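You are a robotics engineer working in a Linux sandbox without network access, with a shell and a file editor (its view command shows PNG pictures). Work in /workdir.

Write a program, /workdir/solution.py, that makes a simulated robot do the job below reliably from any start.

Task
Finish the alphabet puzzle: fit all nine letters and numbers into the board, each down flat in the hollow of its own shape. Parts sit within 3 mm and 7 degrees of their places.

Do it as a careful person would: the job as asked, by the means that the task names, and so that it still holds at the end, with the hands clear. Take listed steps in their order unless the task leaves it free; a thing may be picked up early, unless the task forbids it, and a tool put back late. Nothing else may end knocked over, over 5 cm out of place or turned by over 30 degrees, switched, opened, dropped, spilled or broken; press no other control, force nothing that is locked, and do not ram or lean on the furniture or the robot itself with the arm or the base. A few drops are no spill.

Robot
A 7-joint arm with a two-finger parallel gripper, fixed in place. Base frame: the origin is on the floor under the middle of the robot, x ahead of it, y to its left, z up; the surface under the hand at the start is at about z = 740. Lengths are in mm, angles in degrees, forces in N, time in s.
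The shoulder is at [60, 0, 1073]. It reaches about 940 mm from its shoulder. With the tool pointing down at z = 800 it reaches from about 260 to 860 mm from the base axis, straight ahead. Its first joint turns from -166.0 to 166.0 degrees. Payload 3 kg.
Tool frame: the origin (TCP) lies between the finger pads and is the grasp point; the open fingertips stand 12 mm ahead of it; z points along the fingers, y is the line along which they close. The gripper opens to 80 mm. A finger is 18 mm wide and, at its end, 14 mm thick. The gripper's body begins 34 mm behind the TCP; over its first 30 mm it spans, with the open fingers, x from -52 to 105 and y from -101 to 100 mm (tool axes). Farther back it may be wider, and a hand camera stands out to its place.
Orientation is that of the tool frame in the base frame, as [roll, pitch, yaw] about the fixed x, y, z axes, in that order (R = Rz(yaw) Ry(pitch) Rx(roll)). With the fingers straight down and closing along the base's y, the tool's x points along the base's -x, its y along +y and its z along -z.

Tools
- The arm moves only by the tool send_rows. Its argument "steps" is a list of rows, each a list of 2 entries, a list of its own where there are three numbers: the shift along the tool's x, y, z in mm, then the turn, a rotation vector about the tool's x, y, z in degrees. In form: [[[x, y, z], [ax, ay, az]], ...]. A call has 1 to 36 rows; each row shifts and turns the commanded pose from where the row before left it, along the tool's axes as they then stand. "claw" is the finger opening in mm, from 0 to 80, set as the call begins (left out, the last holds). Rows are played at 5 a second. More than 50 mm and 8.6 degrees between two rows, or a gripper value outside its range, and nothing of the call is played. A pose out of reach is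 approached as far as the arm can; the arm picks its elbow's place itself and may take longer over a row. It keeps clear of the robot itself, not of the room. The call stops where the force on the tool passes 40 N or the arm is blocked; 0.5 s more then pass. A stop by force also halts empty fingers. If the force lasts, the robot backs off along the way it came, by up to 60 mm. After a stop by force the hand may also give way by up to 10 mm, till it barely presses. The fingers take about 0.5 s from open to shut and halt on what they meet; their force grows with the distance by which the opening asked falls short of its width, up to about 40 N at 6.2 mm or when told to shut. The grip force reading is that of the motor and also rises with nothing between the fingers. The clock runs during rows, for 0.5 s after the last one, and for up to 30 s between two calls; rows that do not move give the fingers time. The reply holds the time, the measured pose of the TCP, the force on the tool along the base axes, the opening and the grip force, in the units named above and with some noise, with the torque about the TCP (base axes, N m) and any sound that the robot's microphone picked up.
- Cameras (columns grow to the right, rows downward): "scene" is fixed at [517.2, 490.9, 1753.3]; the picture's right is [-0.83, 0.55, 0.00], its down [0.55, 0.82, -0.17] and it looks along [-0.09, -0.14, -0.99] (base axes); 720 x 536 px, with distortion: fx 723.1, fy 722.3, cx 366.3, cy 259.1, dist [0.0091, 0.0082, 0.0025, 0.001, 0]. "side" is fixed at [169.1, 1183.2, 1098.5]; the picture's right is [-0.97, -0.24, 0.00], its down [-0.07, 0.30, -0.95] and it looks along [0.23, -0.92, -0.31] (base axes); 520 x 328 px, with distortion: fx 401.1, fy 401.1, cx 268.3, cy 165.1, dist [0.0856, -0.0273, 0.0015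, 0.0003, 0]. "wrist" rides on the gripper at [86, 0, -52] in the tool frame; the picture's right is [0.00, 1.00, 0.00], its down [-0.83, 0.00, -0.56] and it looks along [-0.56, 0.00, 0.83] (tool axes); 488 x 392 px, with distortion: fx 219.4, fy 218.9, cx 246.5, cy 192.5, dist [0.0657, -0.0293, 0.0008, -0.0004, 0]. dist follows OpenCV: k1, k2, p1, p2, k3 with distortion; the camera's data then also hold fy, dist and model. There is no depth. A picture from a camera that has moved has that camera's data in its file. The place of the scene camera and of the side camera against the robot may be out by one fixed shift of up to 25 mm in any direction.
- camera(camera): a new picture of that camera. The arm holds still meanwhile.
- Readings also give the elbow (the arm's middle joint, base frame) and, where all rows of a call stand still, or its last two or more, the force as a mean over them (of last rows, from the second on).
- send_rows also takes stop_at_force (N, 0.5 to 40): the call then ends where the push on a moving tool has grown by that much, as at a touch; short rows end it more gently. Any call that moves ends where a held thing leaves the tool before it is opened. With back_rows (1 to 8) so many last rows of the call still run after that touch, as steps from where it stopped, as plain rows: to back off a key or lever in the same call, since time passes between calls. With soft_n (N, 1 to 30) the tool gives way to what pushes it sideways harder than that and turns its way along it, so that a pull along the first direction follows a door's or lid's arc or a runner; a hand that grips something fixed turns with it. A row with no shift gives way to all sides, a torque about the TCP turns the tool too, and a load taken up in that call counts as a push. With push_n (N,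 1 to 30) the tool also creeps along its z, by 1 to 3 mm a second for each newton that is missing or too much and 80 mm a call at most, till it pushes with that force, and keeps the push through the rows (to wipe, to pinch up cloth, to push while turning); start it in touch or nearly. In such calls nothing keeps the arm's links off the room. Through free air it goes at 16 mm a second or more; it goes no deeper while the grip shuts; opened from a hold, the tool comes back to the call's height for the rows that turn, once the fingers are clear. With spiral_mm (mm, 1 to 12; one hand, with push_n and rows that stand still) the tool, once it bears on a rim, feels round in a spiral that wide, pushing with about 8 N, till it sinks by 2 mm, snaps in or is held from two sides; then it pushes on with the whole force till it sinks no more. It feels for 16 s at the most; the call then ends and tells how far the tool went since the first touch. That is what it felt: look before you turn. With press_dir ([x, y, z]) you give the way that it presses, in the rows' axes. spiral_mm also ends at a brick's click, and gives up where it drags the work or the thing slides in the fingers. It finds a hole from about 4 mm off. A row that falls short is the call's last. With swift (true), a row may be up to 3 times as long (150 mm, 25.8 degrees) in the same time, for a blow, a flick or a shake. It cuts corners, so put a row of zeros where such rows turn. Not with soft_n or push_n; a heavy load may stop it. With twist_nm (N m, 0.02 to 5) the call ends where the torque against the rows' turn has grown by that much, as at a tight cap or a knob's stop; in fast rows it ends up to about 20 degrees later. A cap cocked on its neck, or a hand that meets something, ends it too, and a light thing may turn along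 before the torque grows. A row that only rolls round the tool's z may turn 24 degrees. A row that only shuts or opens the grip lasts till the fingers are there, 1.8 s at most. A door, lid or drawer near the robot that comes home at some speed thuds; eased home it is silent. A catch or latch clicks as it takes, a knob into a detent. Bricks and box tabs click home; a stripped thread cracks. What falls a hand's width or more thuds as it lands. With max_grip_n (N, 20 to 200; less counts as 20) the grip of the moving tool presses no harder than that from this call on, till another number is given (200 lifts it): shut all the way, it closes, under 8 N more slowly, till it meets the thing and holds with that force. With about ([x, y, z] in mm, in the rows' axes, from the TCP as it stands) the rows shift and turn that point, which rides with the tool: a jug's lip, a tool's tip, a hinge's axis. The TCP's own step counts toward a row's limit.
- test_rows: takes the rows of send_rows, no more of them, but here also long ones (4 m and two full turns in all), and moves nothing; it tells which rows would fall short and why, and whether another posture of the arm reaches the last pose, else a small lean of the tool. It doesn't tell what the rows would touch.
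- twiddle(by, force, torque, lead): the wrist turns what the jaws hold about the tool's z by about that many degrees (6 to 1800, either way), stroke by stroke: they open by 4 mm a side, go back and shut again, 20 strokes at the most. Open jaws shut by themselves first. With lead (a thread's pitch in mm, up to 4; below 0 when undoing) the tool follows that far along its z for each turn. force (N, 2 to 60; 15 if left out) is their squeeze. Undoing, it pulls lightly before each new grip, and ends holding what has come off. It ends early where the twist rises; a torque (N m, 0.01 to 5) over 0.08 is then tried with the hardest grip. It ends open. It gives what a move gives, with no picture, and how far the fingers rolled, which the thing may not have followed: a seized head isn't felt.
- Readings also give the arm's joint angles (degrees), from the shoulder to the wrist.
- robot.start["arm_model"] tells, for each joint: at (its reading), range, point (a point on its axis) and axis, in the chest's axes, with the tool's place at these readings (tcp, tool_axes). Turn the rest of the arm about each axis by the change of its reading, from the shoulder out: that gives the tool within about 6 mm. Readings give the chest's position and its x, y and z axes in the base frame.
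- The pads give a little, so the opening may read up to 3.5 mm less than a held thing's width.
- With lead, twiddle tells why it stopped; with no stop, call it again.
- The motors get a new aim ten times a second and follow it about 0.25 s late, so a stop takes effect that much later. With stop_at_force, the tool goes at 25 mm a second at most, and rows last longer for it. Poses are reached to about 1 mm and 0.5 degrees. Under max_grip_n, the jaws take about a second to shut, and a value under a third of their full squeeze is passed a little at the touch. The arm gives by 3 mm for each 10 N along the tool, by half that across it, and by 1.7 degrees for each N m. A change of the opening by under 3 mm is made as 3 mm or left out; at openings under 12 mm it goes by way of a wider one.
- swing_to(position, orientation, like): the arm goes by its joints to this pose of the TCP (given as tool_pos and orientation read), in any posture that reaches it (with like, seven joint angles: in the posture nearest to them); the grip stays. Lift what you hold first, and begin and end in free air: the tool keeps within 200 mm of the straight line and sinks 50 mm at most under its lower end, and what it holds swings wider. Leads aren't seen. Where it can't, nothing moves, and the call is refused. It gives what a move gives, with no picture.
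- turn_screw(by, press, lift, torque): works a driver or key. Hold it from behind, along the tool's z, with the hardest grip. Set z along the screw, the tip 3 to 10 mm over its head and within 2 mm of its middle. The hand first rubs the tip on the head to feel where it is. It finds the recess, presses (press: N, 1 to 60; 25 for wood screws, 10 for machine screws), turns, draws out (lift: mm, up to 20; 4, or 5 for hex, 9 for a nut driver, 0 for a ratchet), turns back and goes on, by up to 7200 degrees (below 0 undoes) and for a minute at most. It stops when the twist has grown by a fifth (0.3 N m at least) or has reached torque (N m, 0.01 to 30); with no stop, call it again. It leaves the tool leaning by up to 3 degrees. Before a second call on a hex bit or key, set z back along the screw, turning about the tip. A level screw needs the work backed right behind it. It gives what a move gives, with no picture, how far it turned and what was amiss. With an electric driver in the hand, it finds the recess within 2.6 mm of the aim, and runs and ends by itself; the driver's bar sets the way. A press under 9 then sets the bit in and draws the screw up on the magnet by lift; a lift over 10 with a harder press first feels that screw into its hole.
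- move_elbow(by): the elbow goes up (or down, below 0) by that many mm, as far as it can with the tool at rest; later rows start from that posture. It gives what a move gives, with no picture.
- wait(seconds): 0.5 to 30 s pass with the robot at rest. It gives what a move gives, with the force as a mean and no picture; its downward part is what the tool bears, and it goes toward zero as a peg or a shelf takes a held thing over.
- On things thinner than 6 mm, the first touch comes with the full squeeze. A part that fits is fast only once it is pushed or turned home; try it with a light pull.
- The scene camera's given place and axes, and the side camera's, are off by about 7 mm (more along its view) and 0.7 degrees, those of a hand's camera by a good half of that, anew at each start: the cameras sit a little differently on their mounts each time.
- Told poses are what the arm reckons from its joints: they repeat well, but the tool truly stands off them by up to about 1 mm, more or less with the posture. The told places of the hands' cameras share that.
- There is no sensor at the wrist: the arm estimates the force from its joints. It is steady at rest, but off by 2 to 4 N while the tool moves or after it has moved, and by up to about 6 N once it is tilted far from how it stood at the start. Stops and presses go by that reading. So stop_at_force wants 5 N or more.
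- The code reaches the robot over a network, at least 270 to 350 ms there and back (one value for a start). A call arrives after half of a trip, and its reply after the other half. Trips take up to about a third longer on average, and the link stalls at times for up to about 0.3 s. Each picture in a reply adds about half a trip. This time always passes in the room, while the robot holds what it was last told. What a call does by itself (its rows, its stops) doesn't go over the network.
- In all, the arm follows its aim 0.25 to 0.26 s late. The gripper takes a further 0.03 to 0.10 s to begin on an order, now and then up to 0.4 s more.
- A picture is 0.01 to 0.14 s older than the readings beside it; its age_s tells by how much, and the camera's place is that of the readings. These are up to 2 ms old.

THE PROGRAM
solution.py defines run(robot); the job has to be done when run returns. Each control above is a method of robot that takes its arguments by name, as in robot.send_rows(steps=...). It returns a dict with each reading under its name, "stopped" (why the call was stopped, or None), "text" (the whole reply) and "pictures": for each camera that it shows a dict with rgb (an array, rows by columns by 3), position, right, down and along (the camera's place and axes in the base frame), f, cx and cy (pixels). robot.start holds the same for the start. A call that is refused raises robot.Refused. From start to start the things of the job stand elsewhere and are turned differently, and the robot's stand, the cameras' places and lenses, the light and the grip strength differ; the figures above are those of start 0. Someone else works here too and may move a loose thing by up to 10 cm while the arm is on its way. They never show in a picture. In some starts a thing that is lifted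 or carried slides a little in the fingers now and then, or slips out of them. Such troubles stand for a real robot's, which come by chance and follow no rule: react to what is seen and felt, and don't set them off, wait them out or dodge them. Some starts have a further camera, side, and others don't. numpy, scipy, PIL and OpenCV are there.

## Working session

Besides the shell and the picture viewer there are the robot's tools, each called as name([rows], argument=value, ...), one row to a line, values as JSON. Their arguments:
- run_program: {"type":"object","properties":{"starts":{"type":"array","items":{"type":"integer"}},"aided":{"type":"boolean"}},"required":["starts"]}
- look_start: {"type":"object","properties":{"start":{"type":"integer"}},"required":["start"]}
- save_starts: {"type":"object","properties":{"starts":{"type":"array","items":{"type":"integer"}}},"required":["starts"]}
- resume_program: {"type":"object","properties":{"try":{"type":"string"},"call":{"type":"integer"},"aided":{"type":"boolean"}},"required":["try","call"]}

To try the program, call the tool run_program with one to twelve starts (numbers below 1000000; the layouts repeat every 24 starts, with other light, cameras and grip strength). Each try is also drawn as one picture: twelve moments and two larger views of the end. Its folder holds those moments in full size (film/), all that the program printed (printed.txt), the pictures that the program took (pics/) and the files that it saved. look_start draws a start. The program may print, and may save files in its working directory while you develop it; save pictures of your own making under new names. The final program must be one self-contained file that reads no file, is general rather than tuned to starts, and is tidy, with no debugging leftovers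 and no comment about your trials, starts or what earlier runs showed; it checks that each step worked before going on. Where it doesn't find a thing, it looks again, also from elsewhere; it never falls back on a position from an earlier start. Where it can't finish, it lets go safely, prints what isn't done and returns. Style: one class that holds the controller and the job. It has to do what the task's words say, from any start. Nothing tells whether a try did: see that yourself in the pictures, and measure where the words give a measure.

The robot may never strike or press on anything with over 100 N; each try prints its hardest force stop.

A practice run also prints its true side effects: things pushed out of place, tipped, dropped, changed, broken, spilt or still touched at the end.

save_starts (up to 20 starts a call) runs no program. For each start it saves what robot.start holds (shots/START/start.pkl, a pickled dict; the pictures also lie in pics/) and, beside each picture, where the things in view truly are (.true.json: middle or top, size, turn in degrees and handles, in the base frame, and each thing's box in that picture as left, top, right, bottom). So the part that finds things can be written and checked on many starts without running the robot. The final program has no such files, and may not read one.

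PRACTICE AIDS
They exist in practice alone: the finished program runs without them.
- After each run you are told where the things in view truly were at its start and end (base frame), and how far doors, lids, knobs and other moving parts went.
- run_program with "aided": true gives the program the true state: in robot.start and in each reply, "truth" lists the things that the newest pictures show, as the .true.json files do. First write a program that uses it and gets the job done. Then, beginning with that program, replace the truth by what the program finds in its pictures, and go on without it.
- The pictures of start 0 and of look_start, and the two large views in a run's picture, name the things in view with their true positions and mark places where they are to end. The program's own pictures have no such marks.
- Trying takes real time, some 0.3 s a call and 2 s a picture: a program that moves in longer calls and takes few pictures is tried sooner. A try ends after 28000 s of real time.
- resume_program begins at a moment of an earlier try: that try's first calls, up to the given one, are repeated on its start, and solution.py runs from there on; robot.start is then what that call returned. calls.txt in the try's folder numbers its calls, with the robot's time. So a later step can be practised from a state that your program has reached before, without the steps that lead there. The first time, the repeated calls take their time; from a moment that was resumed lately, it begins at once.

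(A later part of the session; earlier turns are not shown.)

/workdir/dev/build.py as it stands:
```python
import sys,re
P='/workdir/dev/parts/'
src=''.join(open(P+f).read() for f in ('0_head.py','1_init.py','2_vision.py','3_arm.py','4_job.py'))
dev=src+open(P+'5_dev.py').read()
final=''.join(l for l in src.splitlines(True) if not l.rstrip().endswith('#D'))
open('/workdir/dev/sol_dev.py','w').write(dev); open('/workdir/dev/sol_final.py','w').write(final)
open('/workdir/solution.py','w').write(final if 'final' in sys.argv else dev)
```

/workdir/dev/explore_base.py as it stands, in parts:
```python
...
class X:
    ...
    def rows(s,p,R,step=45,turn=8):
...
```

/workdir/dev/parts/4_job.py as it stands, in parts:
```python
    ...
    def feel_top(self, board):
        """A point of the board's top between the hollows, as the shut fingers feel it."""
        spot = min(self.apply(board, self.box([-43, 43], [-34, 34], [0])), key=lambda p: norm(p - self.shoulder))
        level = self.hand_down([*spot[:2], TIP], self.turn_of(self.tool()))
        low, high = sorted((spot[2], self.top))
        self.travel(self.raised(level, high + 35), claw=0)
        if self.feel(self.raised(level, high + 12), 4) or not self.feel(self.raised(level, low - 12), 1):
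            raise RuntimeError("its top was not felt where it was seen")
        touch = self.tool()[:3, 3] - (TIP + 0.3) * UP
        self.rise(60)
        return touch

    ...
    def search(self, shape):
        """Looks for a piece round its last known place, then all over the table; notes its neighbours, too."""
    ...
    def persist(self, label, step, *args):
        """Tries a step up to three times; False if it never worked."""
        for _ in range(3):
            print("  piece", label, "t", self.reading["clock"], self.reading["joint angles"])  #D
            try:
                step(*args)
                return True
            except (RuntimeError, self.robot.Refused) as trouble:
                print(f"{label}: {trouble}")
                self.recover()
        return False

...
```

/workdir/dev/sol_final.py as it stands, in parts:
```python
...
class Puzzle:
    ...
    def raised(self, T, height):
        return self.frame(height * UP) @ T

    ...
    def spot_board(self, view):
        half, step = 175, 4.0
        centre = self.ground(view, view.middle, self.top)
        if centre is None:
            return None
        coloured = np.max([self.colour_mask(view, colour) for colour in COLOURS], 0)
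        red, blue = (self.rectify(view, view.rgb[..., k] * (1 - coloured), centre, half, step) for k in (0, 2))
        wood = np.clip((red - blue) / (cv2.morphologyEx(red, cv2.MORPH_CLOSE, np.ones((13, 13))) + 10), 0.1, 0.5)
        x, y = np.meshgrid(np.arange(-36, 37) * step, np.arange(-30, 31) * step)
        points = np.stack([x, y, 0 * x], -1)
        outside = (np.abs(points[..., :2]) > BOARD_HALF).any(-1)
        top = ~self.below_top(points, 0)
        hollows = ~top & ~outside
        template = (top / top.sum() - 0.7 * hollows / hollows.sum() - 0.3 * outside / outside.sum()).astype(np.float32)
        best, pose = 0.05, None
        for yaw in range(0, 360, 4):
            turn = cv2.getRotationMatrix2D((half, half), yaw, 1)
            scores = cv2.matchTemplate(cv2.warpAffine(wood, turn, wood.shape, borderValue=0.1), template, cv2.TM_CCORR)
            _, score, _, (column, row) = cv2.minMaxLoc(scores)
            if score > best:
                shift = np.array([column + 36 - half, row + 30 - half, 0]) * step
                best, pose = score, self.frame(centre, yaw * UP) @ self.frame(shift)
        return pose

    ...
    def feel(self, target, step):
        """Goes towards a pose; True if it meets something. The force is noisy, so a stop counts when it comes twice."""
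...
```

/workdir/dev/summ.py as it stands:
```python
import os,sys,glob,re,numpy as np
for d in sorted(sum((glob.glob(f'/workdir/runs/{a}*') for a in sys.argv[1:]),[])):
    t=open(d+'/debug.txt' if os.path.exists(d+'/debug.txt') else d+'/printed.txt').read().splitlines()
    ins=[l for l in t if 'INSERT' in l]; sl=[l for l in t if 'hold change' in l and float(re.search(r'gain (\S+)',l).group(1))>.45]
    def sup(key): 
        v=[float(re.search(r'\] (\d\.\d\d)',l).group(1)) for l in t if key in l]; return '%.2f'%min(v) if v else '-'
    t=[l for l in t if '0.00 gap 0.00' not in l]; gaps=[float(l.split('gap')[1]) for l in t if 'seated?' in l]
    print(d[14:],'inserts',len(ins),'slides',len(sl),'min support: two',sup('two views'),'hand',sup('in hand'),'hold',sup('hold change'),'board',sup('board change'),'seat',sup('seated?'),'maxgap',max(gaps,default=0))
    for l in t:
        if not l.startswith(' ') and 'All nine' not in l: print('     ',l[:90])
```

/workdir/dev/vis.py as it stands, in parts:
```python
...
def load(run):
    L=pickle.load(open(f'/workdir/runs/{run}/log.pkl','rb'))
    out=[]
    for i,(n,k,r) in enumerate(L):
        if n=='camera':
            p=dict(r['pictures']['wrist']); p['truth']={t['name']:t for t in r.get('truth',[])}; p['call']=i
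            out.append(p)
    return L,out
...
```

run_program(starts=[37,38,39,40,41,42,43,44,45,46,47,48], aided=true)

```text
start 37: the program ran to its end; ended at 394 s after 201 calls; force stops 0; side effects: none; picture: runs/015_start37/film.png
truly, at the start (base frame, mm): puzzle board middle [434.0, 484.0, 747.0], turned -121.0 degrees; pink capital letter middle [631.0, 378.0, 753.0], turned -80.0 degrees; yellow capital letter middle [234.0, 600.0, 753.0], turned -25.0 degrees; green capital letter middle [282.0, 777.0, 753.0], turned 95.0 degrees; red small letter middle [622.0, 238.0, 753.0], turned 20.0 degrees; orange small letter middle [169.0, 666.0, 753.0], turned -95.0 degrees; blue small letter middle [558.0, 304.0, 753.0], turned -155.0 degrees; purple number middle [259.0, 690.0, 753.0], turned 30.0 degrees; blue number middle [697.0, 313.0, 753.0], turned -20.0 degrees; red number middle [347.0, 714.0, 753.0], turned -65.0 degrees; puzzle tray middle [633.0, 315.0, 746.0], turned -45.0 degrees
truly, at the end (base frame, mm): puzzle board middle [434.0, 484.0, 747.0], turned -121.0 degrees; pink capital letter middle [537.0, 524.0, 757.0], turned -121.0 degrees; yellow capital letter middle [493.0, 449.0, 757.0], turned -120.0 degrees; green capital letter middle [450.0, 376.0, 757.0], turned -121.0 degrees; red small letter middle [478.0, 558.0, 757.0], turned -120.0 degrees; orange small letter middle [435.0, 484.0, 757.0], turned -121.0 degrees; blue small letter middle [391.0, 411.0, 757.0], turned -121.0 degrees; purple number middle [418.0, 592.0, 757.0], turned -120.0 degrees; blue number middle [374.0, 519.0, 757.0], turned -120.0 degrees; red number middle [331.0, 445.0, 757.0], turned -120.0 degrees; puzzle tray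 middle [633.0, 315.0, 746.0], turned -45.0 degrees; puzzle tray middle [258.0, 689.0, 746.0], turned -45.0 degrees
All nine pieces lie in their hollows.

start 38: the program ran to its end; ended at 377 s after 195 calls; force stops 0; side effects: none; picture: runs/015_start38/film.png
truly, at the start (base frame, mm): puzzle board middle [613.0, -59.0, 747.0], turned -83.0 degrees; pink capital letter middle [671.0, -280.0, 753.0], turned -124.0 degrees; yellow capital letter middle [540.0, 159.0, 753.0], turned -70.0 degrees; green capital letter middle [699.0, 250.0, 753.0], turned 50.0 degrees; red small letter middle [567.0, -374.0, 753.0], turned -24.0 degrees; orange small letter middle [540.0, 252.0, 753.0], turned -140.0 degrees; blue small letter middle [566.0, -282.0, 753.0], turned 161.0 degrees; purple number middle [621.0, 205.0, 753.0], turned -15.0 degrees; blue number middle [673.0, -372.0, 753.0], turned -64.0 degrees; red number middle [700.0, 159.0, 753.0], turned -110.0 degrees; puzzle tray middle [628.0, -327.0, 746.0], turned -89.0 degrees
truly, at the end (base frame, mm): puzzle board middle [613.0, -59.0, 747.0], turned -83.0 degrees; pink capital letter middle [672.0, 35.0, 757.0], turned -83.0 degrees; yellow capital letter middle [681.0, -51.0, 757.0], turned -83.0 degrees; green capital letter middle [692.0, -135.0, 757.0], turned -83.0 degrees; red small letter middle [603.0, 26.0, 757.0], turned -84.0 degrees; orange small letter middle [613.0, -59.0, 757.0], turned -83.0 degrees; blue small letter middle [623.0, -143.0, 757.0], turned -84.0 degrees; purple number middle [535.0, 18.0, 757.0], turned -84.0 degrees; blue number middle [544.0, -67.0, 757.0], turned -83.0 degrees; red number middle [554.0, -152.0, 757.0], turned -83.0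 degrees; puzzle tray middle [628.0, -327.0, 746.0], turned -89.0 degrees; puzzle tray middle [620.0, 205.0, 746.0], turned -90.0 degrees
All nine pieces lie in their hollows.

start 39: the program ran to its end; ended at 372 s after 189 calls; force stops 0; side effects: none; picture: runs/015_start39/film.png
truly, at the start (base frame, mm): puzzle board middle [596.0, -17.0, 747.0], turned 174.0 degrees; pink capital letter middle [677.0, -210.0, 753.0], turned -125.0 degrees; yellow capital letter middle [575.0, 219.0, 753.0], turned -75.0 degrees; green capital letter middle [741.0, 297.0, 753.0], turned 45.0 degrees; red small letter middle [572.0, -302.0, 753.0], turned -25.0 degrees; orange small letter middle [583.0, 312.0, 753.0], turned -145.0 degrees; blue small letter middle [573.0, -210.0, 753.0], turned 160.0 degrees; purple number middle [659.0, 258.0, 753.0], turned -20.0 degrees; blue number middle [677.0, -302.0, 753.0], turned -65.0 degrees; red number middle [734.0, 206.0, 753.0], turned -115.0 degrees; puzzle tray middle [658.0, 259.0, 746.0], turned -95.0 degrees
truly, at the end (base frame, mm): puzzle board middle [596.0, -17.0, 747.0], turned 174.0 degrees; pink capital letter middle [674.0, -95.0, 757.0], turned 173.0 degrees; yellow capital letter middle [587.0, -85.0, 757.0], turned 174.0 degrees; green capital letter middle [505.0, -77.0, 757.0], turned 174.0 degrees; red small letter middle [681.0, -26.0, 757.0], turned 174.0 degrees; orange small letter middle [596.0, -17.0, 757.0], turned 174.0 degrees; blue small letter middle [511.0, -7.0, 757.0], turned 174.0 degrees; purple number middle [687.0, 42.0, 757.0], turned 174.0 degrees; blue number middle [603.0, 52.0, 757.0], turned 173.0 degrees; red number middle [518.0, 61.0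, 757.0], turned 174.0 degrees; puzzle tray middle [658.0, 259.0, 746.0], turned -95.0 degrees; puzzle tray middle [633.0, -256.0, 746.0], turned -90.0 degrees
All nine pieces lie in their hollows.

start 40: the program ran to its end; ended at 420 s after 225 calls; force stops 0; side effects: none; picture: runs/015_start40/film.png
truly, at the start (base frame, mm): puzzle board middle [528.0, 525.0, 747.0], turned 56.0 degrees; pink capital letter middle [677.0, 371.0, 753.0], turned -75.0 degrees; yellow capital letter middle [270.0, 565.0, 753.0], turned -25.0 degrees; green capital letter middle [318.0, 742.0, 753.0], turned 95.0 degrees; red small letter middle [679.0, 231.0, 753.0], turned 25.0 degrees; orange small letter middle [204.0, 631.0, 753.0], turned -95.0 degrees; blue small letter middle [610.0, 291.0, 753.0], turned -150.0 degrees; purple number middle [294.0, 655.0, 753.0], turned 30.0 degrees; blue number middle [748.0, 312.0, 753.0], turned -15.0 degrees; red number middle [383.0, 678.0, 753.0], turned -65.0 degrees; puzzle tray middle [684.0, 308.0, 746.0], turned -40.0 degrees
truly, at the end (base frame, mm): puzzle board middle [528.0, 525.0, 747.0], turned 56.0 degrees; pink capital letter middle [422.0, 492.0, 757.0], turned 56.0 degrees; yellow capital letter middle [471.0, 564.0, 757.0], turned 56.0 degrees; green capital letter middle [518.0, 634.0, 757.0], turned 56.0 degrees; red small letter middle [480.0, 454.0, 757.0], turned 56.0 degrees; orange small letter middle [527.0, 526.0, 757.0], turned 56.0 degrees; blue small letter middle [575.0, 595.0, 757.0], turned 57.0 degrees; purple number middle [538.0, 416.0, 757.0], turned 55.0 degrees; blue number middle [586.0, 486.0, 757.0], turned 56.0 degrees; red number middle [634.0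, 558.0, 757.0], turned 56.0 degrees; puzzle tray middle [293.0, 654.0, 746.0], turned -45.0 degrees; puzzle tray middle [685.0, 306.0, 746.0], turned -40.0 degrees
Piece A: the arm was stopped (stopped in row 6: the held thing left th
All nine pieces lie in their hollows.

start 41: the program ran to its end; ended at 371 s after 190 calls; force stops 0; side effects: none; picture: runs/015_start41/film.png
truly, at the start (base frame, mm): puzzle board middle [534.0, 468.0, 747.0], turned -45.0 degrees; pink capital letter middle [760.0, 382.0, 753.0], turned -85.0 degrees; yellow capital letter middle [341.0, 565.0, 753.0], turned -25.0 degrees; green capital letter middle [388.0, 742.0, 753.0], turned 95.0 degrees; red small letter middle [738.0, 244.0, 753.0], turned 15.0 degrees; orange small letter middle [275.0, 631.0, 753.0], turned -95.0 degrees; blue small letter middle [680.0, 315.0, 753.0], turned -160.0 degrees; purple number middle [365.0, 655.0, 753.0], turned 30.0 degrees; blue number middle [819.0, 312.0, 753.0], turned -25.0 degrees; red number middle [453.0, 678.0, 753.0], turned -65.0 degrees; puzzle tray middle [364.0, 654.0, 746.0], turned -45.0 degrees
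truly, at the end (base frame, mm): puzzle board middle [534.0, 468.0, 747.0], turned -45.0 degrees; pink capital letter middle [522.0, 578.0, 757.0], turned -45.0 degrees; yellow capital letter middle [583.0, 516.0, 757.0], turned -45.0 degrees; green capital letter middle [643.0, 457.0, 757.0], turned -45.0 degrees; red small letter middle [473.0, 528.0, 757.0], turned -46.0 degrees; orange small letter middle [534.0, 469.0, 757.0], turned -45.0 degrees; blue small letter middle [594.0, 408.0, 757.0], turned -45.0 degrees; purple number middle [424.0, 480.0, 757.0], turned -45.0 degrees; blue number middle [485.0, 420.0, 757.0], turned -45.0 degrees; red number middle [546.0, 358.0, 757.0], turned -45.0 degrees; puzzle tray middle [364.0, 654.0, 746.0], turned -45.0 degrees; puzzle tray middle [756.0, 319.0, 746.0], turned -50.0 degrees
All nine pieces lie in their hollows.

start 42: the program ran to its end; ended at 386 s after 208 calls; force stops 0; side effects: none; picture: runs/015_start42/film.png
truly, at the start (base frame, mm): puzzle board middle [576.0, 48.0, 747.0], turned -93.0 degrees; pink capital letter middle [662.0, -169.0, 753.0], turned -123.0 degrees; yellow capital letter middle [540.0, 259.0, 753.0], turned -70.0 degrees; green capital letter middle [699.0, 350.0, 753.0], turned 50.0 degrees; red small letter middle [560.0, -266.0, 753.0], turned -23.0 degrees; orange small letter middle [540.0, 351.0, 753.0], turned -140.0 degrees; blue small letter middle [557.0, -174.0, 753.0], turned 162.0 degrees; purple number middle [621.0, 305.0, 753.0], turned -15.0 degrees; blue number middle [666.0, -261.0, 753.0], turned -63.0 degrees; red number middle [700.0, 259.0, 753.0], turned -110.0 degrees; puzzle tray middle [620.0, -217.0, 746.0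], turned -88.0 degrees
truly, at the end (base frame, mm): puzzle board middle [547.0, 39.0, 747.0], turned -90.0 degrees; pink capital letter middle [615.0, 125.0, 757.0], turned -90.0 degrees; yellow capital letter middle [615.0, 40.0, 757.0], turned -89.0 degrees; green capital letter middle [617.0, -45.0, 757.0], turned -90.0 degrees; red small letter middle [546.0, 125.0, 757.0], turned -89.0 degrees; orange small letter middle [547.0, 39.0, 757.0], turned -90.0 degrees; blue small letter middle [547.0, -45.0, 757.0], turned -90.0 degrees; purple number middle [478.0, 124.0, 757.0], turned -90.0 degrees; blue number middle [478.0, 38.0, 757.0], turned -90.0 degrees; red number middle [478.0, -47.0, 757.0], turned -89.0 degrees; puzzle tray middle [620.0, -217.0, 746.0], turned -88.0 degrees; puzzle tray middle [620.0, 305.0, 746.0], turned -90.0 degrees
All nine pieces lie in their hollows.

start 43: the program ran to its end; ended at 362 s after 196 calls; force stops 0; side effects: none; picture: runs/015_start43/film.png
truly, at the start (base frame, mm): puzzle board middle [486.0, 548.0, 747.0], turned -44.0 degrees; pink capital letter middle [659.0, 416.0, 753.0], turned -80.0 degrees; yellow capital letter middle [270.0, 635.0, 753.0], turned -25.0 degrees; green capital letter middle [318.0, 813.0, 753.0], turned 95.0 degrees; red small letter middle [649.0, 277.0, 753.0], turned 20.0 degrees; orange small letter middle [204.0, 701.0, 753.0], turned -95.0 degrees; blue small letter middle [585.0, 343.0, 753.0], turned -155.0 degrees; purple number middle [294.0, 725.0, 753.0], turned 30.0 degrees; blue number middle [724.0, 351.0, 753.0], turned -20.0 degrees; red number middle [383.0, 749.0, 753.0], turned -65.0 degrees; puzzle tray middle [660.0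, 353.0, 746.0], turned -45.0 degrees
truly, at the end (base frame, mm): puzzle board middle [486.0, 548.0, 747.0], turned -44.0 degrees; pink capital letter middle [472.0, 657.0, 757.0], turned -45.0 degrees; yellow capital letter middle [534.0, 597.0, 757.0], turned -44.0 degrees; green capital letter middle [595.0, 537.0, 757.0], turned -44.0 degrees; red small letter middle [425.0, 608.0, 757.0], turned -44.0 degrees; orange small letter middle [486.0, 548.0, 757.0], turned -44.0 degrees; blue small letter middle [546.0, 488.0, 757.0], turned -45.0 degrees; purple number middle [376.0, 558.0, 757.0], turned -45.0 degrees; blue number middle [437.0, 498.0, 757.0], turned -44.0 degrees; red number middle [500.0, 439.0, 757.0], turned -45.0 degrees; puzzle tray middle [293.0, 725.0, 746.0], turned -45.0 degrees; puzzle tray middle [660.0, 353.0, 746.0], turned -45.0 degrees
All nine pieces lie in their hollows.

start 44: the program ran to its end; ended at 485 s after 257 calls; force stops 0; side effects: none; picture: runs/015_start44/film.png
truly, at the start (base frame, mm): puzzle board middle [592.0, 149.0, 747.0], turned -6.0 degrees; pink capital letter middle [714.0, -72.0, 753.0], turned -126.0 degrees; yellow capital letter middle [581.0, 373.0, 753.0], turned -74.0 degrees; green capital letter middle [747.0, 453.0, 753.0], turned 46.0 degrees; red small letter middle [607.0, -162.0, 753.0], turned -26.0 degrees; orange small letter middle [588.0, 466.0, 753.0], turned -144.0 degrees; blue small letter middle [609.0, -70.0, 753.0], turned 159.0 degrees; purple number middle [665.0, 413.0, 753.0], turned -19.0 degrees; blue number middle [712.0, -164.0, 753.0], turned -66.0 degrees; red number middle [741.0, 362.0, 753.0], turned -114.0 degrees; puzzle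 tray middle [664.0, 413.0, 746.0], turned -94.0 degrees
truly, at the end (base frame, mm): puzzle board middle [592.0, 148.0, 747.0], turned -6.0 degrees; pink capital letter middle [514.0, 225.0, 757.0], turned -6.0 degrees; yellow capital letter middle [600.0, 217.0, 757.0], turned -5.0 degrees; green capital letter middle [683.0, 209.0, 757.0], turned -6.0 degrees; red small letter middle [507.0, 156.0, 757.0], turned -6.0 degrees; orange small letter middle [592.0, 148.0, 757.0], turned -6.0 degrees; blue small letter middle [677.0, 141.0, 757.0], turned -6.0 degrees; purple number middle [501.0, 88.0, 757.0], turned -5.0 degrees; blue number middle [586.0, 79.0, 757.0], turned -6.0 degrees; red number middle [671.0, 71.0, 757.0], turned -5.0 degrees; puzzle tray middle [664.0, 413.0, 746.0], turned -94.0 degrees; puzzle tray middle [669.0, -117.0, 746.0], turned -91.0 degrees
All nine pieces lie in their hollows.

start 45: the program ran to its end; ended at 379 s after 191 calls; force stops 0; side effects: none; picture: runs/015_start45/film.png
truly, at the start (base frame, mm): puzzle board middle [430.0, 499.0, 747.0], turned -141.0 degrees; pink capital letter middle [622.0, 382.0, 753.0], turned -76.0 degrees; yellow capital letter middle [222.0, 607.0, 753.0], turned -32.0 degrees; green capital letter middle [292.0, 777.0, 753.0], turned 88.0 degrees; red small letter middle [621.0, 241.0, 753.0], turned 24.0 degrees; orange small letter middle [166.0, 681.0, 753.0], turned -102.0 degrees; blue small letter middle [553.0, 303.0, 753.0], turned -151.0 degrees; purple number middle [258.0, 693.0, 753.0], turned 23.0 degrees; blue number middle [691.0, 321.0, 753.0], turned -16.0 degrees; red number middle [348.0, 706.0, 753.0], turned -72.0 degrees;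 puzzle tray middle [627.0, 318.0, 746.0], turned -41.0 degrees
truly, at the end (base frame, mm): puzzle board middle [431.0, 499.0, 747.0], turned -141.0 degrees; pink capital letter middle [542.0, 499.0, 757.0], turned -141.0 degrees; yellow capital letter middle [474.0, 445.0, 757.0], turned -141.0 degrees; green capital letter middle [408.0, 393.0, 757.0], turned -141.0 degrees; red small letter middle [498.0, 553.0, 757.0], turned -141.0 degrees; orange small letter middle [431.0, 499.0, 757.0], turned -141.0 degrees; blue small letter middle [365.0, 446.0, 757.0], turned -141.0 degrees; purple number middle [453.0, 606.0, 757.0], turned -141.0 degrees; blue number middle [388.0, 553.0, 757.0], turned -141.0 degrees; red number middle [320.0, 499.0, 757.0], turned -141.0 degrees; puzzle tray middle [627.0, 318.0, 746.0], turned -41.0 degrees; puzzle tray middle [257.0, 693.0, 746.0], turned -52.0 degrees
All nine pieces lie in their hollows.

start 46: the program ran to its end; ended at 376 s after 195 calls; force stops 1, the hardest at 46 N; side effects: none; picture: runs/015_start46/film.png
truly, at the start (base frame, mm): puzzle board middle [388.0, 583.0, 747.0], turned -121.0 degrees; pink capital letter middle [561.0, 449.0, 753.0], turned -80.0 degrees; yellow capital letter middle [169.0, 676.0, 753.0], turned -25.0 degrees; green capital letter middle [216.0, 854.0, 753.0], turned 95.0 degrees; red small letter middle [551.0, 309.0, 753.0], turned 20.0 degrees; orange small letter middle [103.0, 742.0, 753.0], turned -95.0 degrees; blue small letter middle [487.0, 375.0, 753.0], turned -155.0 degrees; purple number middle [193.0, 766.0, 753.0], turned 30.0 degrees; blue number middle [626.0, 384.0, 753.0], turned -20.0 degrees; red number middle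 [281.0, 790.0, 753.0], turned -65.0 degrees; puzzle tray middle [562.0, 385.0, 746.0], turned -45.0 degrees
truly, at the end (base frame, mm): puzzle board middle [388.0, 583.0, 747.0], turned -121.0 degrees; pink capital letter middle [491.0, 621.0, 757.0], turned -121.0 degrees; yellow capital letter middle [447.0, 547.0, 757.0], turned -121.0 degrees; green capital letter middle [404.0, 474.0, 757.0], turned -121.0 degrees; red small letter middle [432.0, 656.0, 757.0], turned -122.0 degrees; orange small letter middle [389.0, 583.0, 757.0], turned -121.0 degrees; blue small letter middle [345.0, 510.0, 757.0], turned -121.0 degrees; purple number middle [373.0, 691.0, 757.0], turned -121.0 degrees; blue number middle [329.0, 618.0, 757.0], turned -121.0 degrees; red number middle [285.0, 545.0, 757.0], turned -121.0 degrees; puzzle tray middle [562.0, 385.0, 746.0], turned -45.0 degrees; puzzle tray middle [192.0, 766.0, 746.0], turned -45.0 degrees
All nine pieces lie in their hollows.

start 47: the program ran to its end; ended at 383 s after 203 calls; force stops 0; side effects: none; picture: runs/015_start47/film.png
truly, at the start (base frame, mm): puzzle board middle [703.0, 0.0, 747.0], turned 12.0 degrees; pink capital letter middle [675.0, -231.0, 753.0], turned -127.0 degrees; yellow capital letter middle [536.0, 212.0, 753.0], turned -72.0 degrees; green capital letter middle [698.0, 298.0, 753.0], turned 48.0 degrees; red small letter middle [566.0, -319.0, 753.0], turned -27.0 degrees; orange small letter middle [539.0, 305.0, 753.0], turned -142.0 degrees; blue small letter middle [570.0, -228.0, 753.0], turned 158.0 degrees; purple number middle [618.0, 256.0, 753.0], turned -17.0 degrees; blue number middle [671.0, -323.0, 753.0], turned -67.0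 degrees; red number middle [696.0, 207.0, 753.0], turned -112.0 degrees; puzzle tray middle [617.0, 256.0, 746.0], turned -92.0 degrees
truly, at the end (base frame, mm): puzzle board middle [705.0, 1.0, 747.0], turned 11.0 degrees; pink capital letter middle [607.0, 52.0, 757.0], turned 13.0 degrees; yellow capital letter middle [692.0, 68.0, 757.0], turned 10.0 degrees; green capital letter middle [775.0, 86.0, 757.0], turned 11.0 degrees; red small letter middle [621.0, -16.0, 757.0], turned 11.0 degrees; orange small letter middle [704.0, 1.0, 757.0], turned 12.0 degrees; blue small letter middle [787.0, 18.0, 757.0], turned 11.0 degrees; purple number middle [635.0, -84.0, 757.0], turned 12.0 degrees; blue number middle [719.0, -67.0, 757.0], turned 11.0 degrees; red number middle [803.0, -49.0, 757.0], turned 12.0 degrees; puzzle tray middle [629.0, -275.0, 746.0], turned -92.0 degrees; puzzle tray middle [617.0, 256.0, 746.0], turned -92.0 degrees
All nine pieces lie in their hollows.

start 48: the program ran to its end; ended at 380 s after 193 calls; force stops 1, the hardest at 41 N; side effects: none; picture: runs/015_start48/film.png
truly, at the start (base frame, mm): puzzle board middle [455.0, 445.0, 747.0], turned -43.0 degrees; pink capital letter middle [672.0, 351.0, 753.0], turned -76.0 degrees; yellow capital letter middle [270.0, 565.0, 753.0], turned -25.0 degrees; green capital letter middle [318.0, 742.0, 753.0], turned 95.0 degrees; red small letter middle [672.0, 211.0, 753.0], turned 24.0 degrees; orange small letter middle [204.0, 631.0, 753.0], turned -95.0 degrees; blue small letter middle [604.0, 272.0, 753.0], turned -151.0 degrees; purple number middle [294.0, 655.0, 753.0], turned 30.0 degrees; blue number middle [742.0, 290.0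, 753.0], turned -16.0 degrees; red number middle [383.0, 678.0, 753.0], turned -65.0 degrees; puzzle tray middle [678.0, 288.0, 746.0], turned -41.0 degrees
truly, at the end (base frame, mm): puzzle board middle [492.0, 496.0, 747.0], turned -43.0 degrees; pink capital letter middle [475.0, 604.0, 757.0], turned -43.0 degrees; yellow capital letter middle [539.0, 545.0, 757.0], turned -43.0 degrees; green capital letter middle [601.0, 488.0, 757.0], turned -43.0 degrees; red small letter middle [429.0, 554.0, 757.0], turned -43.0 degrees; orange small letter middle [491.0, 496.0, 757.0], turned -43.0 degrees; blue small letter middle [554.0, 437.0, 757.0], turned -43.0 degrees; purple number middle [382.0, 504.0, 757.0], turned -44.0 degrees; blue number middle [444.0, 445.0, 757.0], turned -43.0 degrees; red number middle [507.0, 386.0, 757.0], turned -43.0 degrees; puzzle tray middle [293.0, 654.0, 746.0], turned -45.0 degrees; puzzle tray middle [678.0, 288.0, 746.0], turned -41.0 degrees
All nine pieces lie in their hollows.
```

```bash
cd /workdir/dev; python summ.py 015; python - <<'E'
import pickle,numpy as np
np.set_printoptions(precision=2,suppress=True,linewidth=200)
for s in (46,48):
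    L=pickle.load(open(f'/workdir/runs/015_start{s}/log.pkl','rb'))
    for i,(n,k,r) in enumerate(L):
        if isinstance(r,dict) and r.get('stopped') and 'as much as was asked' not in r['stopped']:
            print(s,i,n,{a:b for a,b in k.items() if a!='steps'},len(k['steps']),r['stopped'],r['tool_pos'],r['contact_force'])
            print(np.array([a+b for a,b in k['steps']])[:4])
            for j in range(i-3,i+4):
                n2,k2,r2=L[j]; print('  ',j,n2,r2.get('tool_pos'),r2.get('contact_force'),r2.get('grip_width'),(r2.get('stopped') or '')[:60])
E
```

```text
015_start37 inserts 9 slides 0 min support: two 0.71 hand 0.86 hold 0.86 board 0.94 seat 0.65 maxgap 2.72
015_start38 inserts 9 slides 2 min support: two 0.74 hand 0.86 hold 0.84 board 0.92 seat 0.69 maxgap 1.37
015_start39 inserts 10 slides 4 min support: two 0.68 hand 0.82 hold 0.76 board 0.91 seat 0.79 maxgap 1.73
015_start40 inserts 9 slides 2 min support: two 0.55 hand 0.78 hold 0.89 board 0.88 seat 0.69 maxgap 2.49
      Piece A: the arm was stopped (stopped in row 6: the held thing left the tool; the commande
015_start41 inserts 9 slides 0 min support: two 0.79 hand 0.81 hold 0.75 board 0.92 seat 0.64 maxgap 1.73
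015_start42 inserts 11 slides 0 min support: two 0.81 hand 0.90 hold 0.89 board 0.87 seat 0.62 maxgap 2.0
015_start43 inserts 10 slides 0 min support: two 0.71 hand 0.87 hold 0.84 board 0.00 seat 0.71 maxgap 2.67
015_start44 inserts 19 slides 0 min support: two 0.61 hand 0.83 hold 0.89 board 0.89 seat 0.71 maxgap 2.69
015_start45 inserts 9 slides 1 min support: two 0.70 hand 0.77 hold 0.79 board 0.87 seat 0.74 maxgap 3.02
015_start46 inserts 9 slides 0 min support: two 0.75 hand 0.71 hold 0.66 board 0.93 seat 0.56 maxgap 2.52
015_start47 inserts 9 slides 1 min support: two 0.74 hand 0.88 hold 0.93 board 0.95 seat 0.61 maxgap 2.83
015_start48 inserts 9 slides 2 min support: two 0.71 hand 0.80 hold 0.86 board 0.80 seat 0.72 maxgap 1.74
46 8 send_rows {'stop_at_force': 6} 15 stopped in row 5: the force on the tool passed its limit at 46 N (the readings are from after the stop); the commanded pose is now the measured one [396.8, 523.4, 766.5] [-1.3, -2.4, 4.5]
[[ 0.01 -0.01  0.97 -0.   -0.01  0.01]
 [ 0.01 -0.01  0.97 -0.   -0.01  0.01]
 [ 0.01 -0.01  0.97 -0.   -0.01  0.01]
 [ 0.01 -0.01  0.97 -0.   -0.01  0.01]]
   5 send_rows [397.0, 522.7, 804.0] [-1.5, 0.6, 1.5] 0.0 
   6 send_rows [396.8, 522.8, 781.7] [-0.3, -0.4, -0.1] 0.0 
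   7 send_rows [396.8, 523.2, 766.6] [0.1, -0.4, 1.4] 0.0 stopped in row 20: the force on the tool changed by as much 
   8 send_rows [396.8, 523.4, 766.5] [-1.3, -2.4, 4.5] 0.0 stopped in row 5: the force on the tool passed its limit at 
   9 send_rows [396.9, 523.9, 813.4] [-0.8, 0.0, -2.3] 0.0 
   10 send_rows [378.2, 648.6, 874.6] [-0.4, -0.9, 0.5] 80.0 
   11 camera None None None 
48 7 send_rows {'stop_at_force': 6} 28 stopped in row 15: the force on the tool passed its limit at 41 N (the readings are from after the stop); the commanded pose is now the measured one [466.9, 397.3, 766.4] [1.5, 0.0, -1.8]
[[-0.   -0.01  0.96  0.   -0.01 -0.  ]
 [-0.   -0.01  0.96  0.   -0.01 -0.  ]
 [-0.   -0.01  0.96  0.   -0.01 -0.  ]
 [-0.   -0.01  0.96  0.   -0.01 -0.  ]]
   4 camera None None None 
   5 send_rows [467.1, 396.3, 802.7] [1.1, 0.1, -0.7] 0.0 
   6 send_rows [466.9, 397.2, 779.0] [2.8, 2.2, 1.4] 0.0 
   7 send_rows [466.9, 397.3, 766.4] [1.5, 0.0, -1.8] 0.0 stopped in row 15: the force on the tool passed its limit at
   8 send_rows [467.3, 397.9, 766.6] [1.4, 0.2, -1.2] 0.0 stopped in row 4: the force on the tool changed by as much a
   9 send_rows [467.1, 397.3, 813.3] [2.5, 1.3, -0.4] 0.0 
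   10 send_rows [461.1, 523.2, 874.3] [2.1, -0.3, -0.5] 79.8 
```

```bash
cd /workdir/dev; grep -n -E "piece Piece|INSERT|calibration|plan " ../runs/015_start44/debug.txt | cut -c1-170; grep -n -B12 -A8 "board change.* 0.00$" ../runs/015_start43/debug.txt | cut -c1-170
```

```text
15:  calibration [-0.5  -0.77  3.17 -0.33  0.03  0.29 -2.22 -0.73  0.    0.   -0.05 -0.21] top 754.2 mad [0.1  0.1  0.12 0.12]
19:  piece Piece b t 46.2 [10.5, -35.6, 12.0, 162.3, 8.7, 53.0, -6.6]
22:    plan True (0, array([-96.,  70.]), np.float64(47.6), np.float64(0.3), np.float64(39.0), array([-0., -8.]), array([625., 471.]))
38:    INSERT (0, 0) [ 0.08  0.1   0.15 -0.05  0.1  -0.11] tool [-0.1  -0.08]
41:  piece Piece a t 82.7 [-22.6, 34.3, 35.0, 124.4, -37.6, 32.1, -43.9]
44:    plan True (0, array([80., 65.]), np.float64(28.2), np.float64(-1.6), np.float64(39.0), array([ 0.02, -0.  ]), array([493., 397.]))
59:    INSERT (0, 0) [ 0.79 -0.09  5.03  0.03 -0.05 -0.02] tool [ 0.11 -0.79]
65:    INSERT (0, 0) [ 0.19 -0.19 -0.12  0.03  0.05 -0.05] tool [ 0.19 -0.19]
68:  piece Piece c t 116.6 [-22.1, 25.8, 35.8, 139.3, -38.7, 24.3, -37.2]
71:    plan True (0, array([-12., 162.]), np.float64(62.1), np.float64(0.6), np.float64(41.0), array([3., 0.]), array([474., 555.]))
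88:    INSERT (0, 0) [ 0.49  0.05  5.39 -0.06 -0.09 -0.14] tool [ 0.49 -0.06]
96:    INSERT (0, 0) [ 0.17  0.31  5.37 -0.06  0.01  0.37] tool [ 0.17 -0.32]
104:    INSERT (0, -0.8) [ 0.3  -0.58  5.21 -0.06  0.01 -0.13] tool [0.28 0.56]
113:    INSERT (0.8, 0) [0.56 0.16 5.57 0.24 0.21 0.14] tool [ 0.54 -0.19]
121:    INSERT (0, 0.8) [ 0.07  0.22  0.28 -0.16 -0.09 -0.36] tool [ 0.07 -0.22]
124:  piece Piece B t 188.4 [-29.2, 51.5, 46.0, 103.8, -49.7, 47.4, -133.1]
128:    plan True (0, array([-20.,  63.]), np.float64(25.4), np.float64(-0.2), np.float64(41.0), array([ -0., -10.]), array([553., 498.]))
145:    INSERT (0, 0) [ 0.21  0.31 -0.09  0.26  0.02 -0.03] tool [-0.31 -0.22]
148:  piece Piece 2 t 232.9 [27.4, 31.2, -6.0, 120.5, 7.5, 28.7, -69.5]
151:    plan True (0, array([11., 48.]), np.float64(13.0), np.float64(0.8), np.float64(36.6), array([-0.61,  9.29]), array([600., 456.]))
168:    INSERT (0, 0) [ 0.    0.18  0.36 -0.12 -0.13 -0.18] tool [-0.16  0.08]
171:  piece Piece A t 267.1 [24.0, 26.7, -12.9, 129.5, 13.4, 25.0, -57.3]
182:    plan True (0, array([-5., 83.]), np.float64(25.4), np.float64(-0.1), np.float64(45.1), array([ -3.21, -13.47]), array([490., 419.]))
201:    INSERT (0, 0) [ 0.18 -0.13  0.37  0.09 -0.03 -0.19] tool [ 0.19 -0.11]
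204:  piece Piece 1 t 315.6 [27.4, 22.2, -1.8, 137.1, 2.5, 20.9, -84.7]
207:    plan True (0, array([36., 72.]), np.float64(27.5), np.float64(0.0), np.float64(24.0), array([-6., 12.]), array([659., 372.]))
223:    INSERT (0, 0) [-0.32  0.26  0.26 -0.15 -0.03  0.  ] tool [-0.26  0.32]
226:  piece Piece 3 t 347.7 [22.5, 17.5, -7.9, 146.5, 7.8, 16.2, -77.2]
229:    plan True (0, array([-39.,  94.]), np.float64(29.2), np.float64(1.9), np.float64(37.9), array([  0.13, -13.43]), array([682., 533.]))
244:    INSERT (0, 0) [ 0.81 -0.14  0.67  0.14  0.01  0.13] tool [ 0.35 -0.75]
247:  piece Piece C t 381.0 [8.9, 35.1, -3.4, 112.4, 3.6, 32.7, -96.3]
250:    plan True (15, array([159., 123.]), np.float64(11.9), np.float64(4.9), np.float64(52.7), array([0.09, 1.98]), array([698., 555.]))
266:    INSERT (0, 0) [-0.12  0.07  4.75  0.13 -0.09  0.16] tool [ 1.16 -0.01]
274:    INSERT (0, 0) [ 0.05 -0.06  4.91 -0.22  0.26  0.22] tool [1.4  0.05]
285:    INSERT (0, -0.8) [ 0.6  -0.23  5.17  0.16 -0.22  0.19] tool [ 2.02 -0.16]
295:    INSERT (0.8, 0) [ 1.33 -0.37  6.09 -0.14  0.21 -0.33] tool [ 2.92 -0.39]
305:    INSERT (0, 0.8) [ 0.19  1.1   4.86  0.05 -0.03 -0.17] tool [ 0.91 -1.04]
312:    INSERT (-0.8, 0) [-0.42 -0.29 -0.05  0.05 -0.03 -0.2 ] tool [-0.2   0.47]
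203-    plan True (29, array([196.,  87.]), np.float64(3.9), np.float64(12.0), np.float64(54.0), array([3.  , 0.01]), array([700., 691.]))
204-    [pic 172]
205-    two views [ 0.03  0.04 -0.01 -0.   -0.    1.17] 0.91
206-    at grasp [-0.09  0.07 -1.17  0.14  0.4   0.11]
207-    closed 52.6 53.95838835618541 33.5
208-    [pic 175]
209-    in hand [ 0.01 -0.65 -0.05 -0.15 -0.    0.82] 0.87
210-    [pic 178]
211-    hold change [-0.63  0.23 -0.7   0.23  1.09 -0.35] 0.87 gap 1.40 gain 0.31 52.6
212-    board change [ 0.44 -0.35 -0.06  0.    0.    0.07] 0.98
213-    [pic 181]
214-    hold change [-0.56 -0.03 -0.64  0.01  1.69  1.17] 0.92 gap 1.62 gain 0.32 52.6
215:    board change [-0.   -0.    0.03  0.   -0.    0.  ] 0.00
216-    [pic 183]
217-    hold change [-0.53  0.1  -0.53  0.03  1.01  0.26] 0.86 gap 1.10 gain 0.25 52.6
218-    board change [-0.22  0.09 -0.1  -0.    0.   -0.  ] 0.98
219-    [pic 186]
220-    hold change [-0.49 -0.07 -0.56 -0.29  1.62  1.19] 0.96 gap 1.56 gain 0.30 52.6
221:    board change [-0.   -0.    0.13  0.   -0.   -0.  ] 0.00
222-    settle [ 0.02 -0.2  -0.01  0.11  0.04  0.03]
223-    stopped: stopped in row 13: the force on the tool changed by as much as was asked; the commanded pose now lies on the row's line, as far along as the tool got [59
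224-    INSERT (0, 0) [-0.12 -0.08  0.19  0.02  0.05 -0.32] tool [-0.01  0.09]
225-    [pic 190]
226-    seated? C [ 0.27 -0.44  0.24 -0.62 -0.32  0.29] 0.90 gap 0.80
227-  piece Last look t 346.1 [45.1, 64.3, 10.6, 58.5, -41.8, 69.0, -61.4]
228-    [pic 193]
229-    [pic 195]
```

```bash
cd /workdir/dev; python - <<'E'
import glob,collections
C=collections.Counter(); by=collections.defaultdict(list)
for f in sorted(glob.glob('/workdir/runs/01[2-5]*/debug.txt')):
    n=0;name=None
    for l in open(f):
        if l.startswith('  piece'):
            if n: C[n]+=1; by[name].append(n)
            if n>3: print(f[14:26],name,n)
            n=0; name=l.split()[2]
        n+='INSERT' in l
print(sorted(C.items())); print({k:(len(v),sum(x>1 for x in v)) for k,v in by.items()})
E
sed -n 68,123p ../runs/015_start44/debug.txt | grep -v -E "stopped|pic" | cut -c1-130
```

```text
013_start27/ 1 4
015_start44/ c 5
015_start44/ C 6
[(1, 302), (2, 13), (3, 6), (4, 1), (5, 1), (6, 1)]
{'b': (36, 10), 'a': (36, 2), 'c': (36, 3), 'B': (36, 0), '2': (36, 0), 'A': (36, 1), '1': (36, 2), '3': (36, 2), 'C': (36, 2)}
  piece Piece c t 116.6 [-22.1, 25.8, 35.8, 139.3, -38.7, 24.3, -37.2]
    locate c ['0.99'] [609.7  -69.58 744.26   0.    -0.   160.61]
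    plan True (0, array([-12., 162.]), np.float64(62.1), np.float64(0.6), np.float64(41.0), array([3., 0.]), array([474., 555.]))
    two views [ 0.01  0.08  0.18  0.    0.   -0.59] 0.94
    at grasp [ 0.25  0.26  0.04 -0.   -0.3   0.03]
    closed 40.0 40.960481350767935 32.9
    in hand [-0.47 -0.29 -0.05 -0.01 -0.15 -1.11] 0.93
    hold change [-0.34  0.03 -0.2  -0.16 -0.   -0.07] 0.89 gap 0.42 gain 0.13 40.0
    board change [ 0.16 -0.4  -0.26  0.   -0.   -0.09] 0.91
    hold change [-0.6  -0.03 -0.35  0.13  0.1   0.36] 0.96 gap 0.80 gain 0.20 40.0
    board change [-0.08  0.05 -0.02 -0.    0.    0.01] 0.89
    settle [ 0.87  0.33 -0.01  0.04 -0.09 -0.14]
    settle [ 0.39  0.08  0.79  0.04 -0.09 -0.14]
    settle [ 0.29  0.07 -0.21  0.04 -0.09 -0.14]
    INSERT (0, 0) [ 0.49  0.05  5.39 -0.06 -0.09 -0.14] tool [ 0.49 -0.06]
    hold change [-0.76 -0.01 -0.39  0.16  0.47  0.37] 0.94 gap 0.99 gain 0.24 40.0
    board change [-0.13 -0.11  0.03  0.   -0.   -0.01] 0.89
    settle [-0.91  0.46 -0.62  0.34  0.22  0.37]
    settle [-0.1   0.41  0.16 -0.06 -0.09 -0.13]
    settle [-0.01  0.09  0.57 -0.06  0.01  0.37]
    INSERT (0, 0) [ 0.17  0.31  5.37 -0.06  0.01  0.37] tool [ 0.17 -0.32]
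    hold change [-0.57  0.   -0.32  0.03 -0.04  0.19] 0.94 gap 0.72 gain 0.22 40.0
    board change [ 0.15  0.13  0.07 -0.   -0.    0.  ] 0.90
    settle [-0.83  0.42 -0.39 -0.06  0.01 -0.13]
    settle [ 0.52 -0.06  0.31 -0.06  0.01 -0.13]
    settle [ 0.31  0.12  0.01 -0.06  0.01 -0.13]
    INSERT (0, -0.8) [ 0.3  -0.58  5.21 -0.06  0.01 -0.13] tool [0.28 0.56]
    hold change [-0.48 -0.02 -0.27  0.09 -0.12  0.41] 0.94 gap 0.71 gain 0.24 40.0
    board change [-0.08 -0.25  0.15  0.   -0.    0.02] 0.89
    settle [-0.73 -0.28 -0.05 -0.06  0.01 -0.26]
    settle [-0.94 -0.21 -0.15 -0.06  0.01 -0.16]
    settle [-0.55  0.32  0.07  0.24  0.21  0.24]
    settle [ 0.08 -0.02 -0.63  0.24  0.21  0.24]
    INSERT (0.8, 0) [0.56 0.16 5.57 0.24 0.21 0.14] tool [ 0.54 -0.19]
    hold change [-0.43 -0.01 -0.24  0.09 -0.11  0.43] 0.94 gap 0.65 gain 0.22 40.0
    board change [-0.   -0.05 -0.03  0.   -0.    0.01] 0.89
    settle [ 0.92 -1.1  -0.32 -0.16 -0.09 -0.36]
    settle [-0.44  0.45  0.08 -0.16 -0.09  0.14]
    settle [ 0.32 -0.08  0.28 -0.16 -0.09  0.14]
    INSERT (0, 0.8) [ 0.07  0.22  0.28 -0.16 -0.09 -0.36] tool [ 0.07 -0.22]
    seated? c [ 0.6   0.44 -0.16 -0.04  0.46 -0.91] 0.90 gap 1.18
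```

```bash
cd /workdir/dev; python - <<'E'
import glob,collections,re,numpy as np
np.set_printoptions(precision=2,suppress=True,linewidth=200)
S=collections.defaultdict(list)
for f in sorted(glob.glob('/workdir/runs/01[2-5]*/debug.txt')):
    name=None; rows=[]
    for l in open(f):
        if l.startswith('  piece'):
            if name=='b' and len(rows)>1: print(f[14:26],' | '.join(rows))
            name=l.split()[2]; rows=[]
        if 'INSERT' in l: rows.append(' '.join(np.array(re.search(r'\[(.*?)\]',l).group(1).split())[[0,1,2,5]]))
        m=re.search(r'seated\? (\S) \[(.*?)\] (\S+)',l)
        if m and name==m.group(1) and float(m.group(3))>.7: S[name].append(np.array(m.group(2).split(),float))
for k,v in S.items(): print(k,len(v),np.median(v,0),np.std(v,0)[[0,1,5]])
E
```

```text
012_start9/d 0.03 0.24 4.7 0.05 | -0.51 0.1 0.25 0.03
013_start25/ 0.39 0.32 4.47 -0.23 | 0.03 0.87 5.1 0.06 | 0.11 -0.29 0.32 0.06
013_start26/ -0.16 0.34 4.56 0.15 | 0.03 0.15 2.33 -0.15
013_start29/ 0.01 0.18 5.19 -0.1 | -0.2 0.29 0.22 -0.09
013_start30/ 0.24 0.49 4.83 -0.28 | 0.11 0.22 -0.03 0.26
013_start33/ -0.36 0.19 4.95 0.12 | 0. 0.31 4.73 0.12 | -0.26 -1.1 0.26 0.12
013_start35/ -0.85 0.04 3.92 -0.1 | -0.46 -0.16 3.59 -0.1 | -0.23 -1.03 -0.47 -0.21
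014_start24/ 0.19 1.16 5.09 0.2 | 0.34 0.2 0.57 -0.08
015_start42/ 0.55 0.65 5.12 -0.33 | 0.24 0.09 4.7 -0.23 | 0.15 -0.59 -0.22 -0.24
015_start43/ -0.74 0.21 4.22 0.04 | 0.38 -0.11 -0.12 0.14
b 34 [ 0.    0.32 -0.11 -0.39 -0.1   0.08] [0.38 0.42 0.37]
a 36 [-0.04 -0.15 -0.08  0.6   0.07 -0.06] [0.3  0.36 0.34]
c 36 [ 0.24  0.14 -0.14  0.08  0.85 -0.15] [0.36 0.33 0.4 ]
B 34 [ 0.01  0.24 -0.29  0.32  0.04  0.22] [0.4  0.44 0.35]
2 36 [-0.08 -0.13 -0.01  0.17 -0.27 -0.01] [0.31 0.32 0.3 ]
A 34 [ 0.04  0.16 -0.42 -0.17  0.43 -0.06] [0.43 0.51 0.59]
1 36 [-0.11 -0.11 -0.1   0.01  0.04  0.08] [0.4  0.36 0.31]
3 36 [ 0.01  0.04 -0.08  0.21 -0.01  0.04] [0.38 0.42 0.33]
C 36 [-0.08  0.07  0.01 -0.05 -0.11 -0.13] [0.4  0.36 0.53]
```

```bash
cd /workdir/dev; python - <<'E'
import glob,collections,re,numpy as np
np.set_printoptions(precision=2,suppress=True,linewidth=200)
S=collections.defaultdict(lambda: collections.defaultdict(list))
V=lambda l: np.array(re.search(r'\[(.*?)\]',l).group(1).split(),float)
for f in sorted(glob.glob('/workdir/runs/01[2-5]*/debug.txt')):
    name=None; first=False
    for l in open(f):
        if l.startswith('  piece'): name=l.split()[2]; first=True; hc=[]; bc=[]
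        if 'in hand' in l: ih=V(l)
        if 'hold change' in l: hc.append(V(l))
        if 'board change' in l: bc.append(V(l))
        if 'INSERT' in l and first:
            first=False; v=np.array(re.findall(r'\[(.*?)\]',l)[0].split(),float)
            S[name]['hand'].append(ih); S[name]['hold'].append(hc[-1]); S[name]['board0'].append(bc[0]); S[name]['board'].append(bc[-1]); S[name]['ins'].append(v)
for k,d in S.items():
    print(k,*[f"{a}{np.median(b,0)[[0,1,2,5]]}" for a,b in d.items()])
d=S['b']; bad=np.array(d['ins'])[:,2]>2.5
for a,b in d.items(): print(a,np.mean(np.array(b)[bad],0),np.mean(np.array(b)[~bad],0))
E
```

```text
b hand[-0.1  -0.28 -0.01 -0.15] hold[ 0.   -0.12 -0.08  0.07] board0[0.19 0.   0.02 0.01] board[0.   0.03 0.07 0.  ] ins[0.04 0.15 0.14 0.01]
a hand[ 0.06  0.38 -0.01  0.12] hold[-0.04  0.04 -0.03  0.07] board0[-0.28  0.07 -0.06 -0.01] board[-0.1   0.03 -0.04  0.01] ins[ 0.02  0.08 -0.04 -0.03]
c hand[-0.4   0.08 -0.05 -0.2 ] hold[-0.34  0.02 -0.23 -0.35] board0[ 0.13 -0.24  0.05 -0.01] board[-0.03 -0.01  0.03  0.01] ins[-0.08  0.12 -0.08  0.04]
B hand[-0.21  0.46 -0.02 -0.36] hold[ 0.01 -0.01  0.02  0.05] board0[ 0.01  0.15 -0.04  0.  ] board[ 0.06 -0.01  0.08  0.01] ins[-0.07  0.1   0.03  0.04]
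2 hand[ 0.08  0.15 -0.03  0.1 ] hold[ 0.01  0.02 -0.07 -0.04] board0[ 0.03  0.06 -0.1  -0.03] board[ 0.04  0.07  0.06 -0.01] ins[0.07 0.13 0.03 0.08]
A hand[-0.2   0.55 -0.07 -0.08] hold[ 0.14  0.31 -0.27 -0.03] board0[-0.11 -0.05 -0.04  0.01] board[ 0.06  0.06 -0.04  0.01] ins[-0.13  0.07  0.05  0.04]
1 hand[ 0.04  0.27 -0.03 -0.06] hold[ 0.16  0.11 -0.29  0.3 ] board0[ 0.11 -0.03 -0.06 -0.04] board[ 0.05 -0.02  0.08  0.01] ins[-0.07  0.13  0.01 -0.01]
3 hand[-0.26  0.3  -0.01 -0.17] hold[-0.13  0.29 -0.23  0.14] board0[-0.14  0.11 -0.04 -0.01] board[0.   0.   0.06 0.  ] ins[-0.04  0.08  0.04  0.01]
C hand[ 0.01  0.19 -0.03  0.04] hold[-0.04  0.15 -0.27  0.03] board0[ 0.1  -0.05 -0.08  0.01] board[-0.01 -0.04  0.1   0.  ] ins[-0.1   0.26 -0.06 -0.01]
hand [-0.11 -0.38 -0.   -0.03 -0.07 -0.16] [-0.08 -0.13 -0.03  0.04 -0.02 -0.15]
hold [ 0.01 -0.32 -0.22 -0.18 -0.17  0.21] [ 0.   -0.14 -0.09 -0.07 -0.04  0.06]
board0 [ 0.21 -0.07  0.07 -0.    0.    0.02] [ 0.16 -0.07  0.05 -0.   -0.    0.01]
board [-0.06  0.    0.08  0.    0.   -0.01] [ 0.05 -0.01  0.04  0.   -0.    0.  ]
ins [-0.07  0.38  4.7   0.04 -0.   -0.05] [-0.06  0.03  0.   -0.    0.01  0.01]
```

```bash
cd /workdir/dev; python - <<'E'
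p='parts/4_job.py'; s=open(p).read()
s=s.replace("not self.feel(self.raised(level, low - 12), 1):","not self.feel(self.raised(level, low - 12), 0.5):")
s=s.replace("except (RuntimeError, self.robot.Refused) as trouble:","except (RuntimeError, ValueError, self.robot.Refused) as trouble:")
open(p,'w').write(s)
p='parts/3_arm.py'; s=open(p).read()
s=s.replace("            step = 1\n","            step = min(step, 1)\n")
open(p,'w').write(s)
E
python build.py; awk 'length>120{print FILENAME":"FNR": "length": "$0}' sol_final.py; python -m pyflakes sol_final.py 2>&1 | head; for f in $(grep -oP "def \K\w+" sol_final.py); do c=$(grep -c "\b$f\b" sol_final.py); [ $c -lt 2 ] && echo unused $f; done
```

```text
sol_final.py:303: 122:             rivals = [score for twin in self.twins(shape) for score, _ in self.match_shape(view, twin, middles[k], floor)]
sol_final.py:332: 122:         """Moves each line's pixel to the steepest change of light near its best score; drops the lines that have none."""
sol_final.py:335: 121:         best = (change * (np.abs(lines.steps - lines.steps[rough, None]) <= 1.5)).argmax(1).clip(1, len(lines.steps) - 2)
sol_final.py:339: 121:         lines.points, lines.uv, lines.n = lines.points[keep], (lines.uv + lines.n * offset[:, None])[keep], lines.n[keep]
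sol_final.py:544: 122:         """Brings the held piece to a pose by damped corrections, since the joints' friction makes full ones overshoot."""
sol_final.py:592: 122:                     cost = (0.1 * abs(shift - middle) + 0.3 * abs(shift - (low + high) / 2) + 0.5 * max(low - high + 2, 0)
sol_final.py:628: 123:                 cost += 0.004 * np.abs(np.diff([now] + turns)).sum() + sum(0.03 * max(abs(t - 50) - 115, 0) for t in turns)
sol_final.py:696: 126:             self.cover(view, view.fingers, view.tool, self.box([-PAD, PAD], [side * half, side * (half + FINGER)], [-6, TIP]))
python3.13: No module named pyflakes
unused __init__
```

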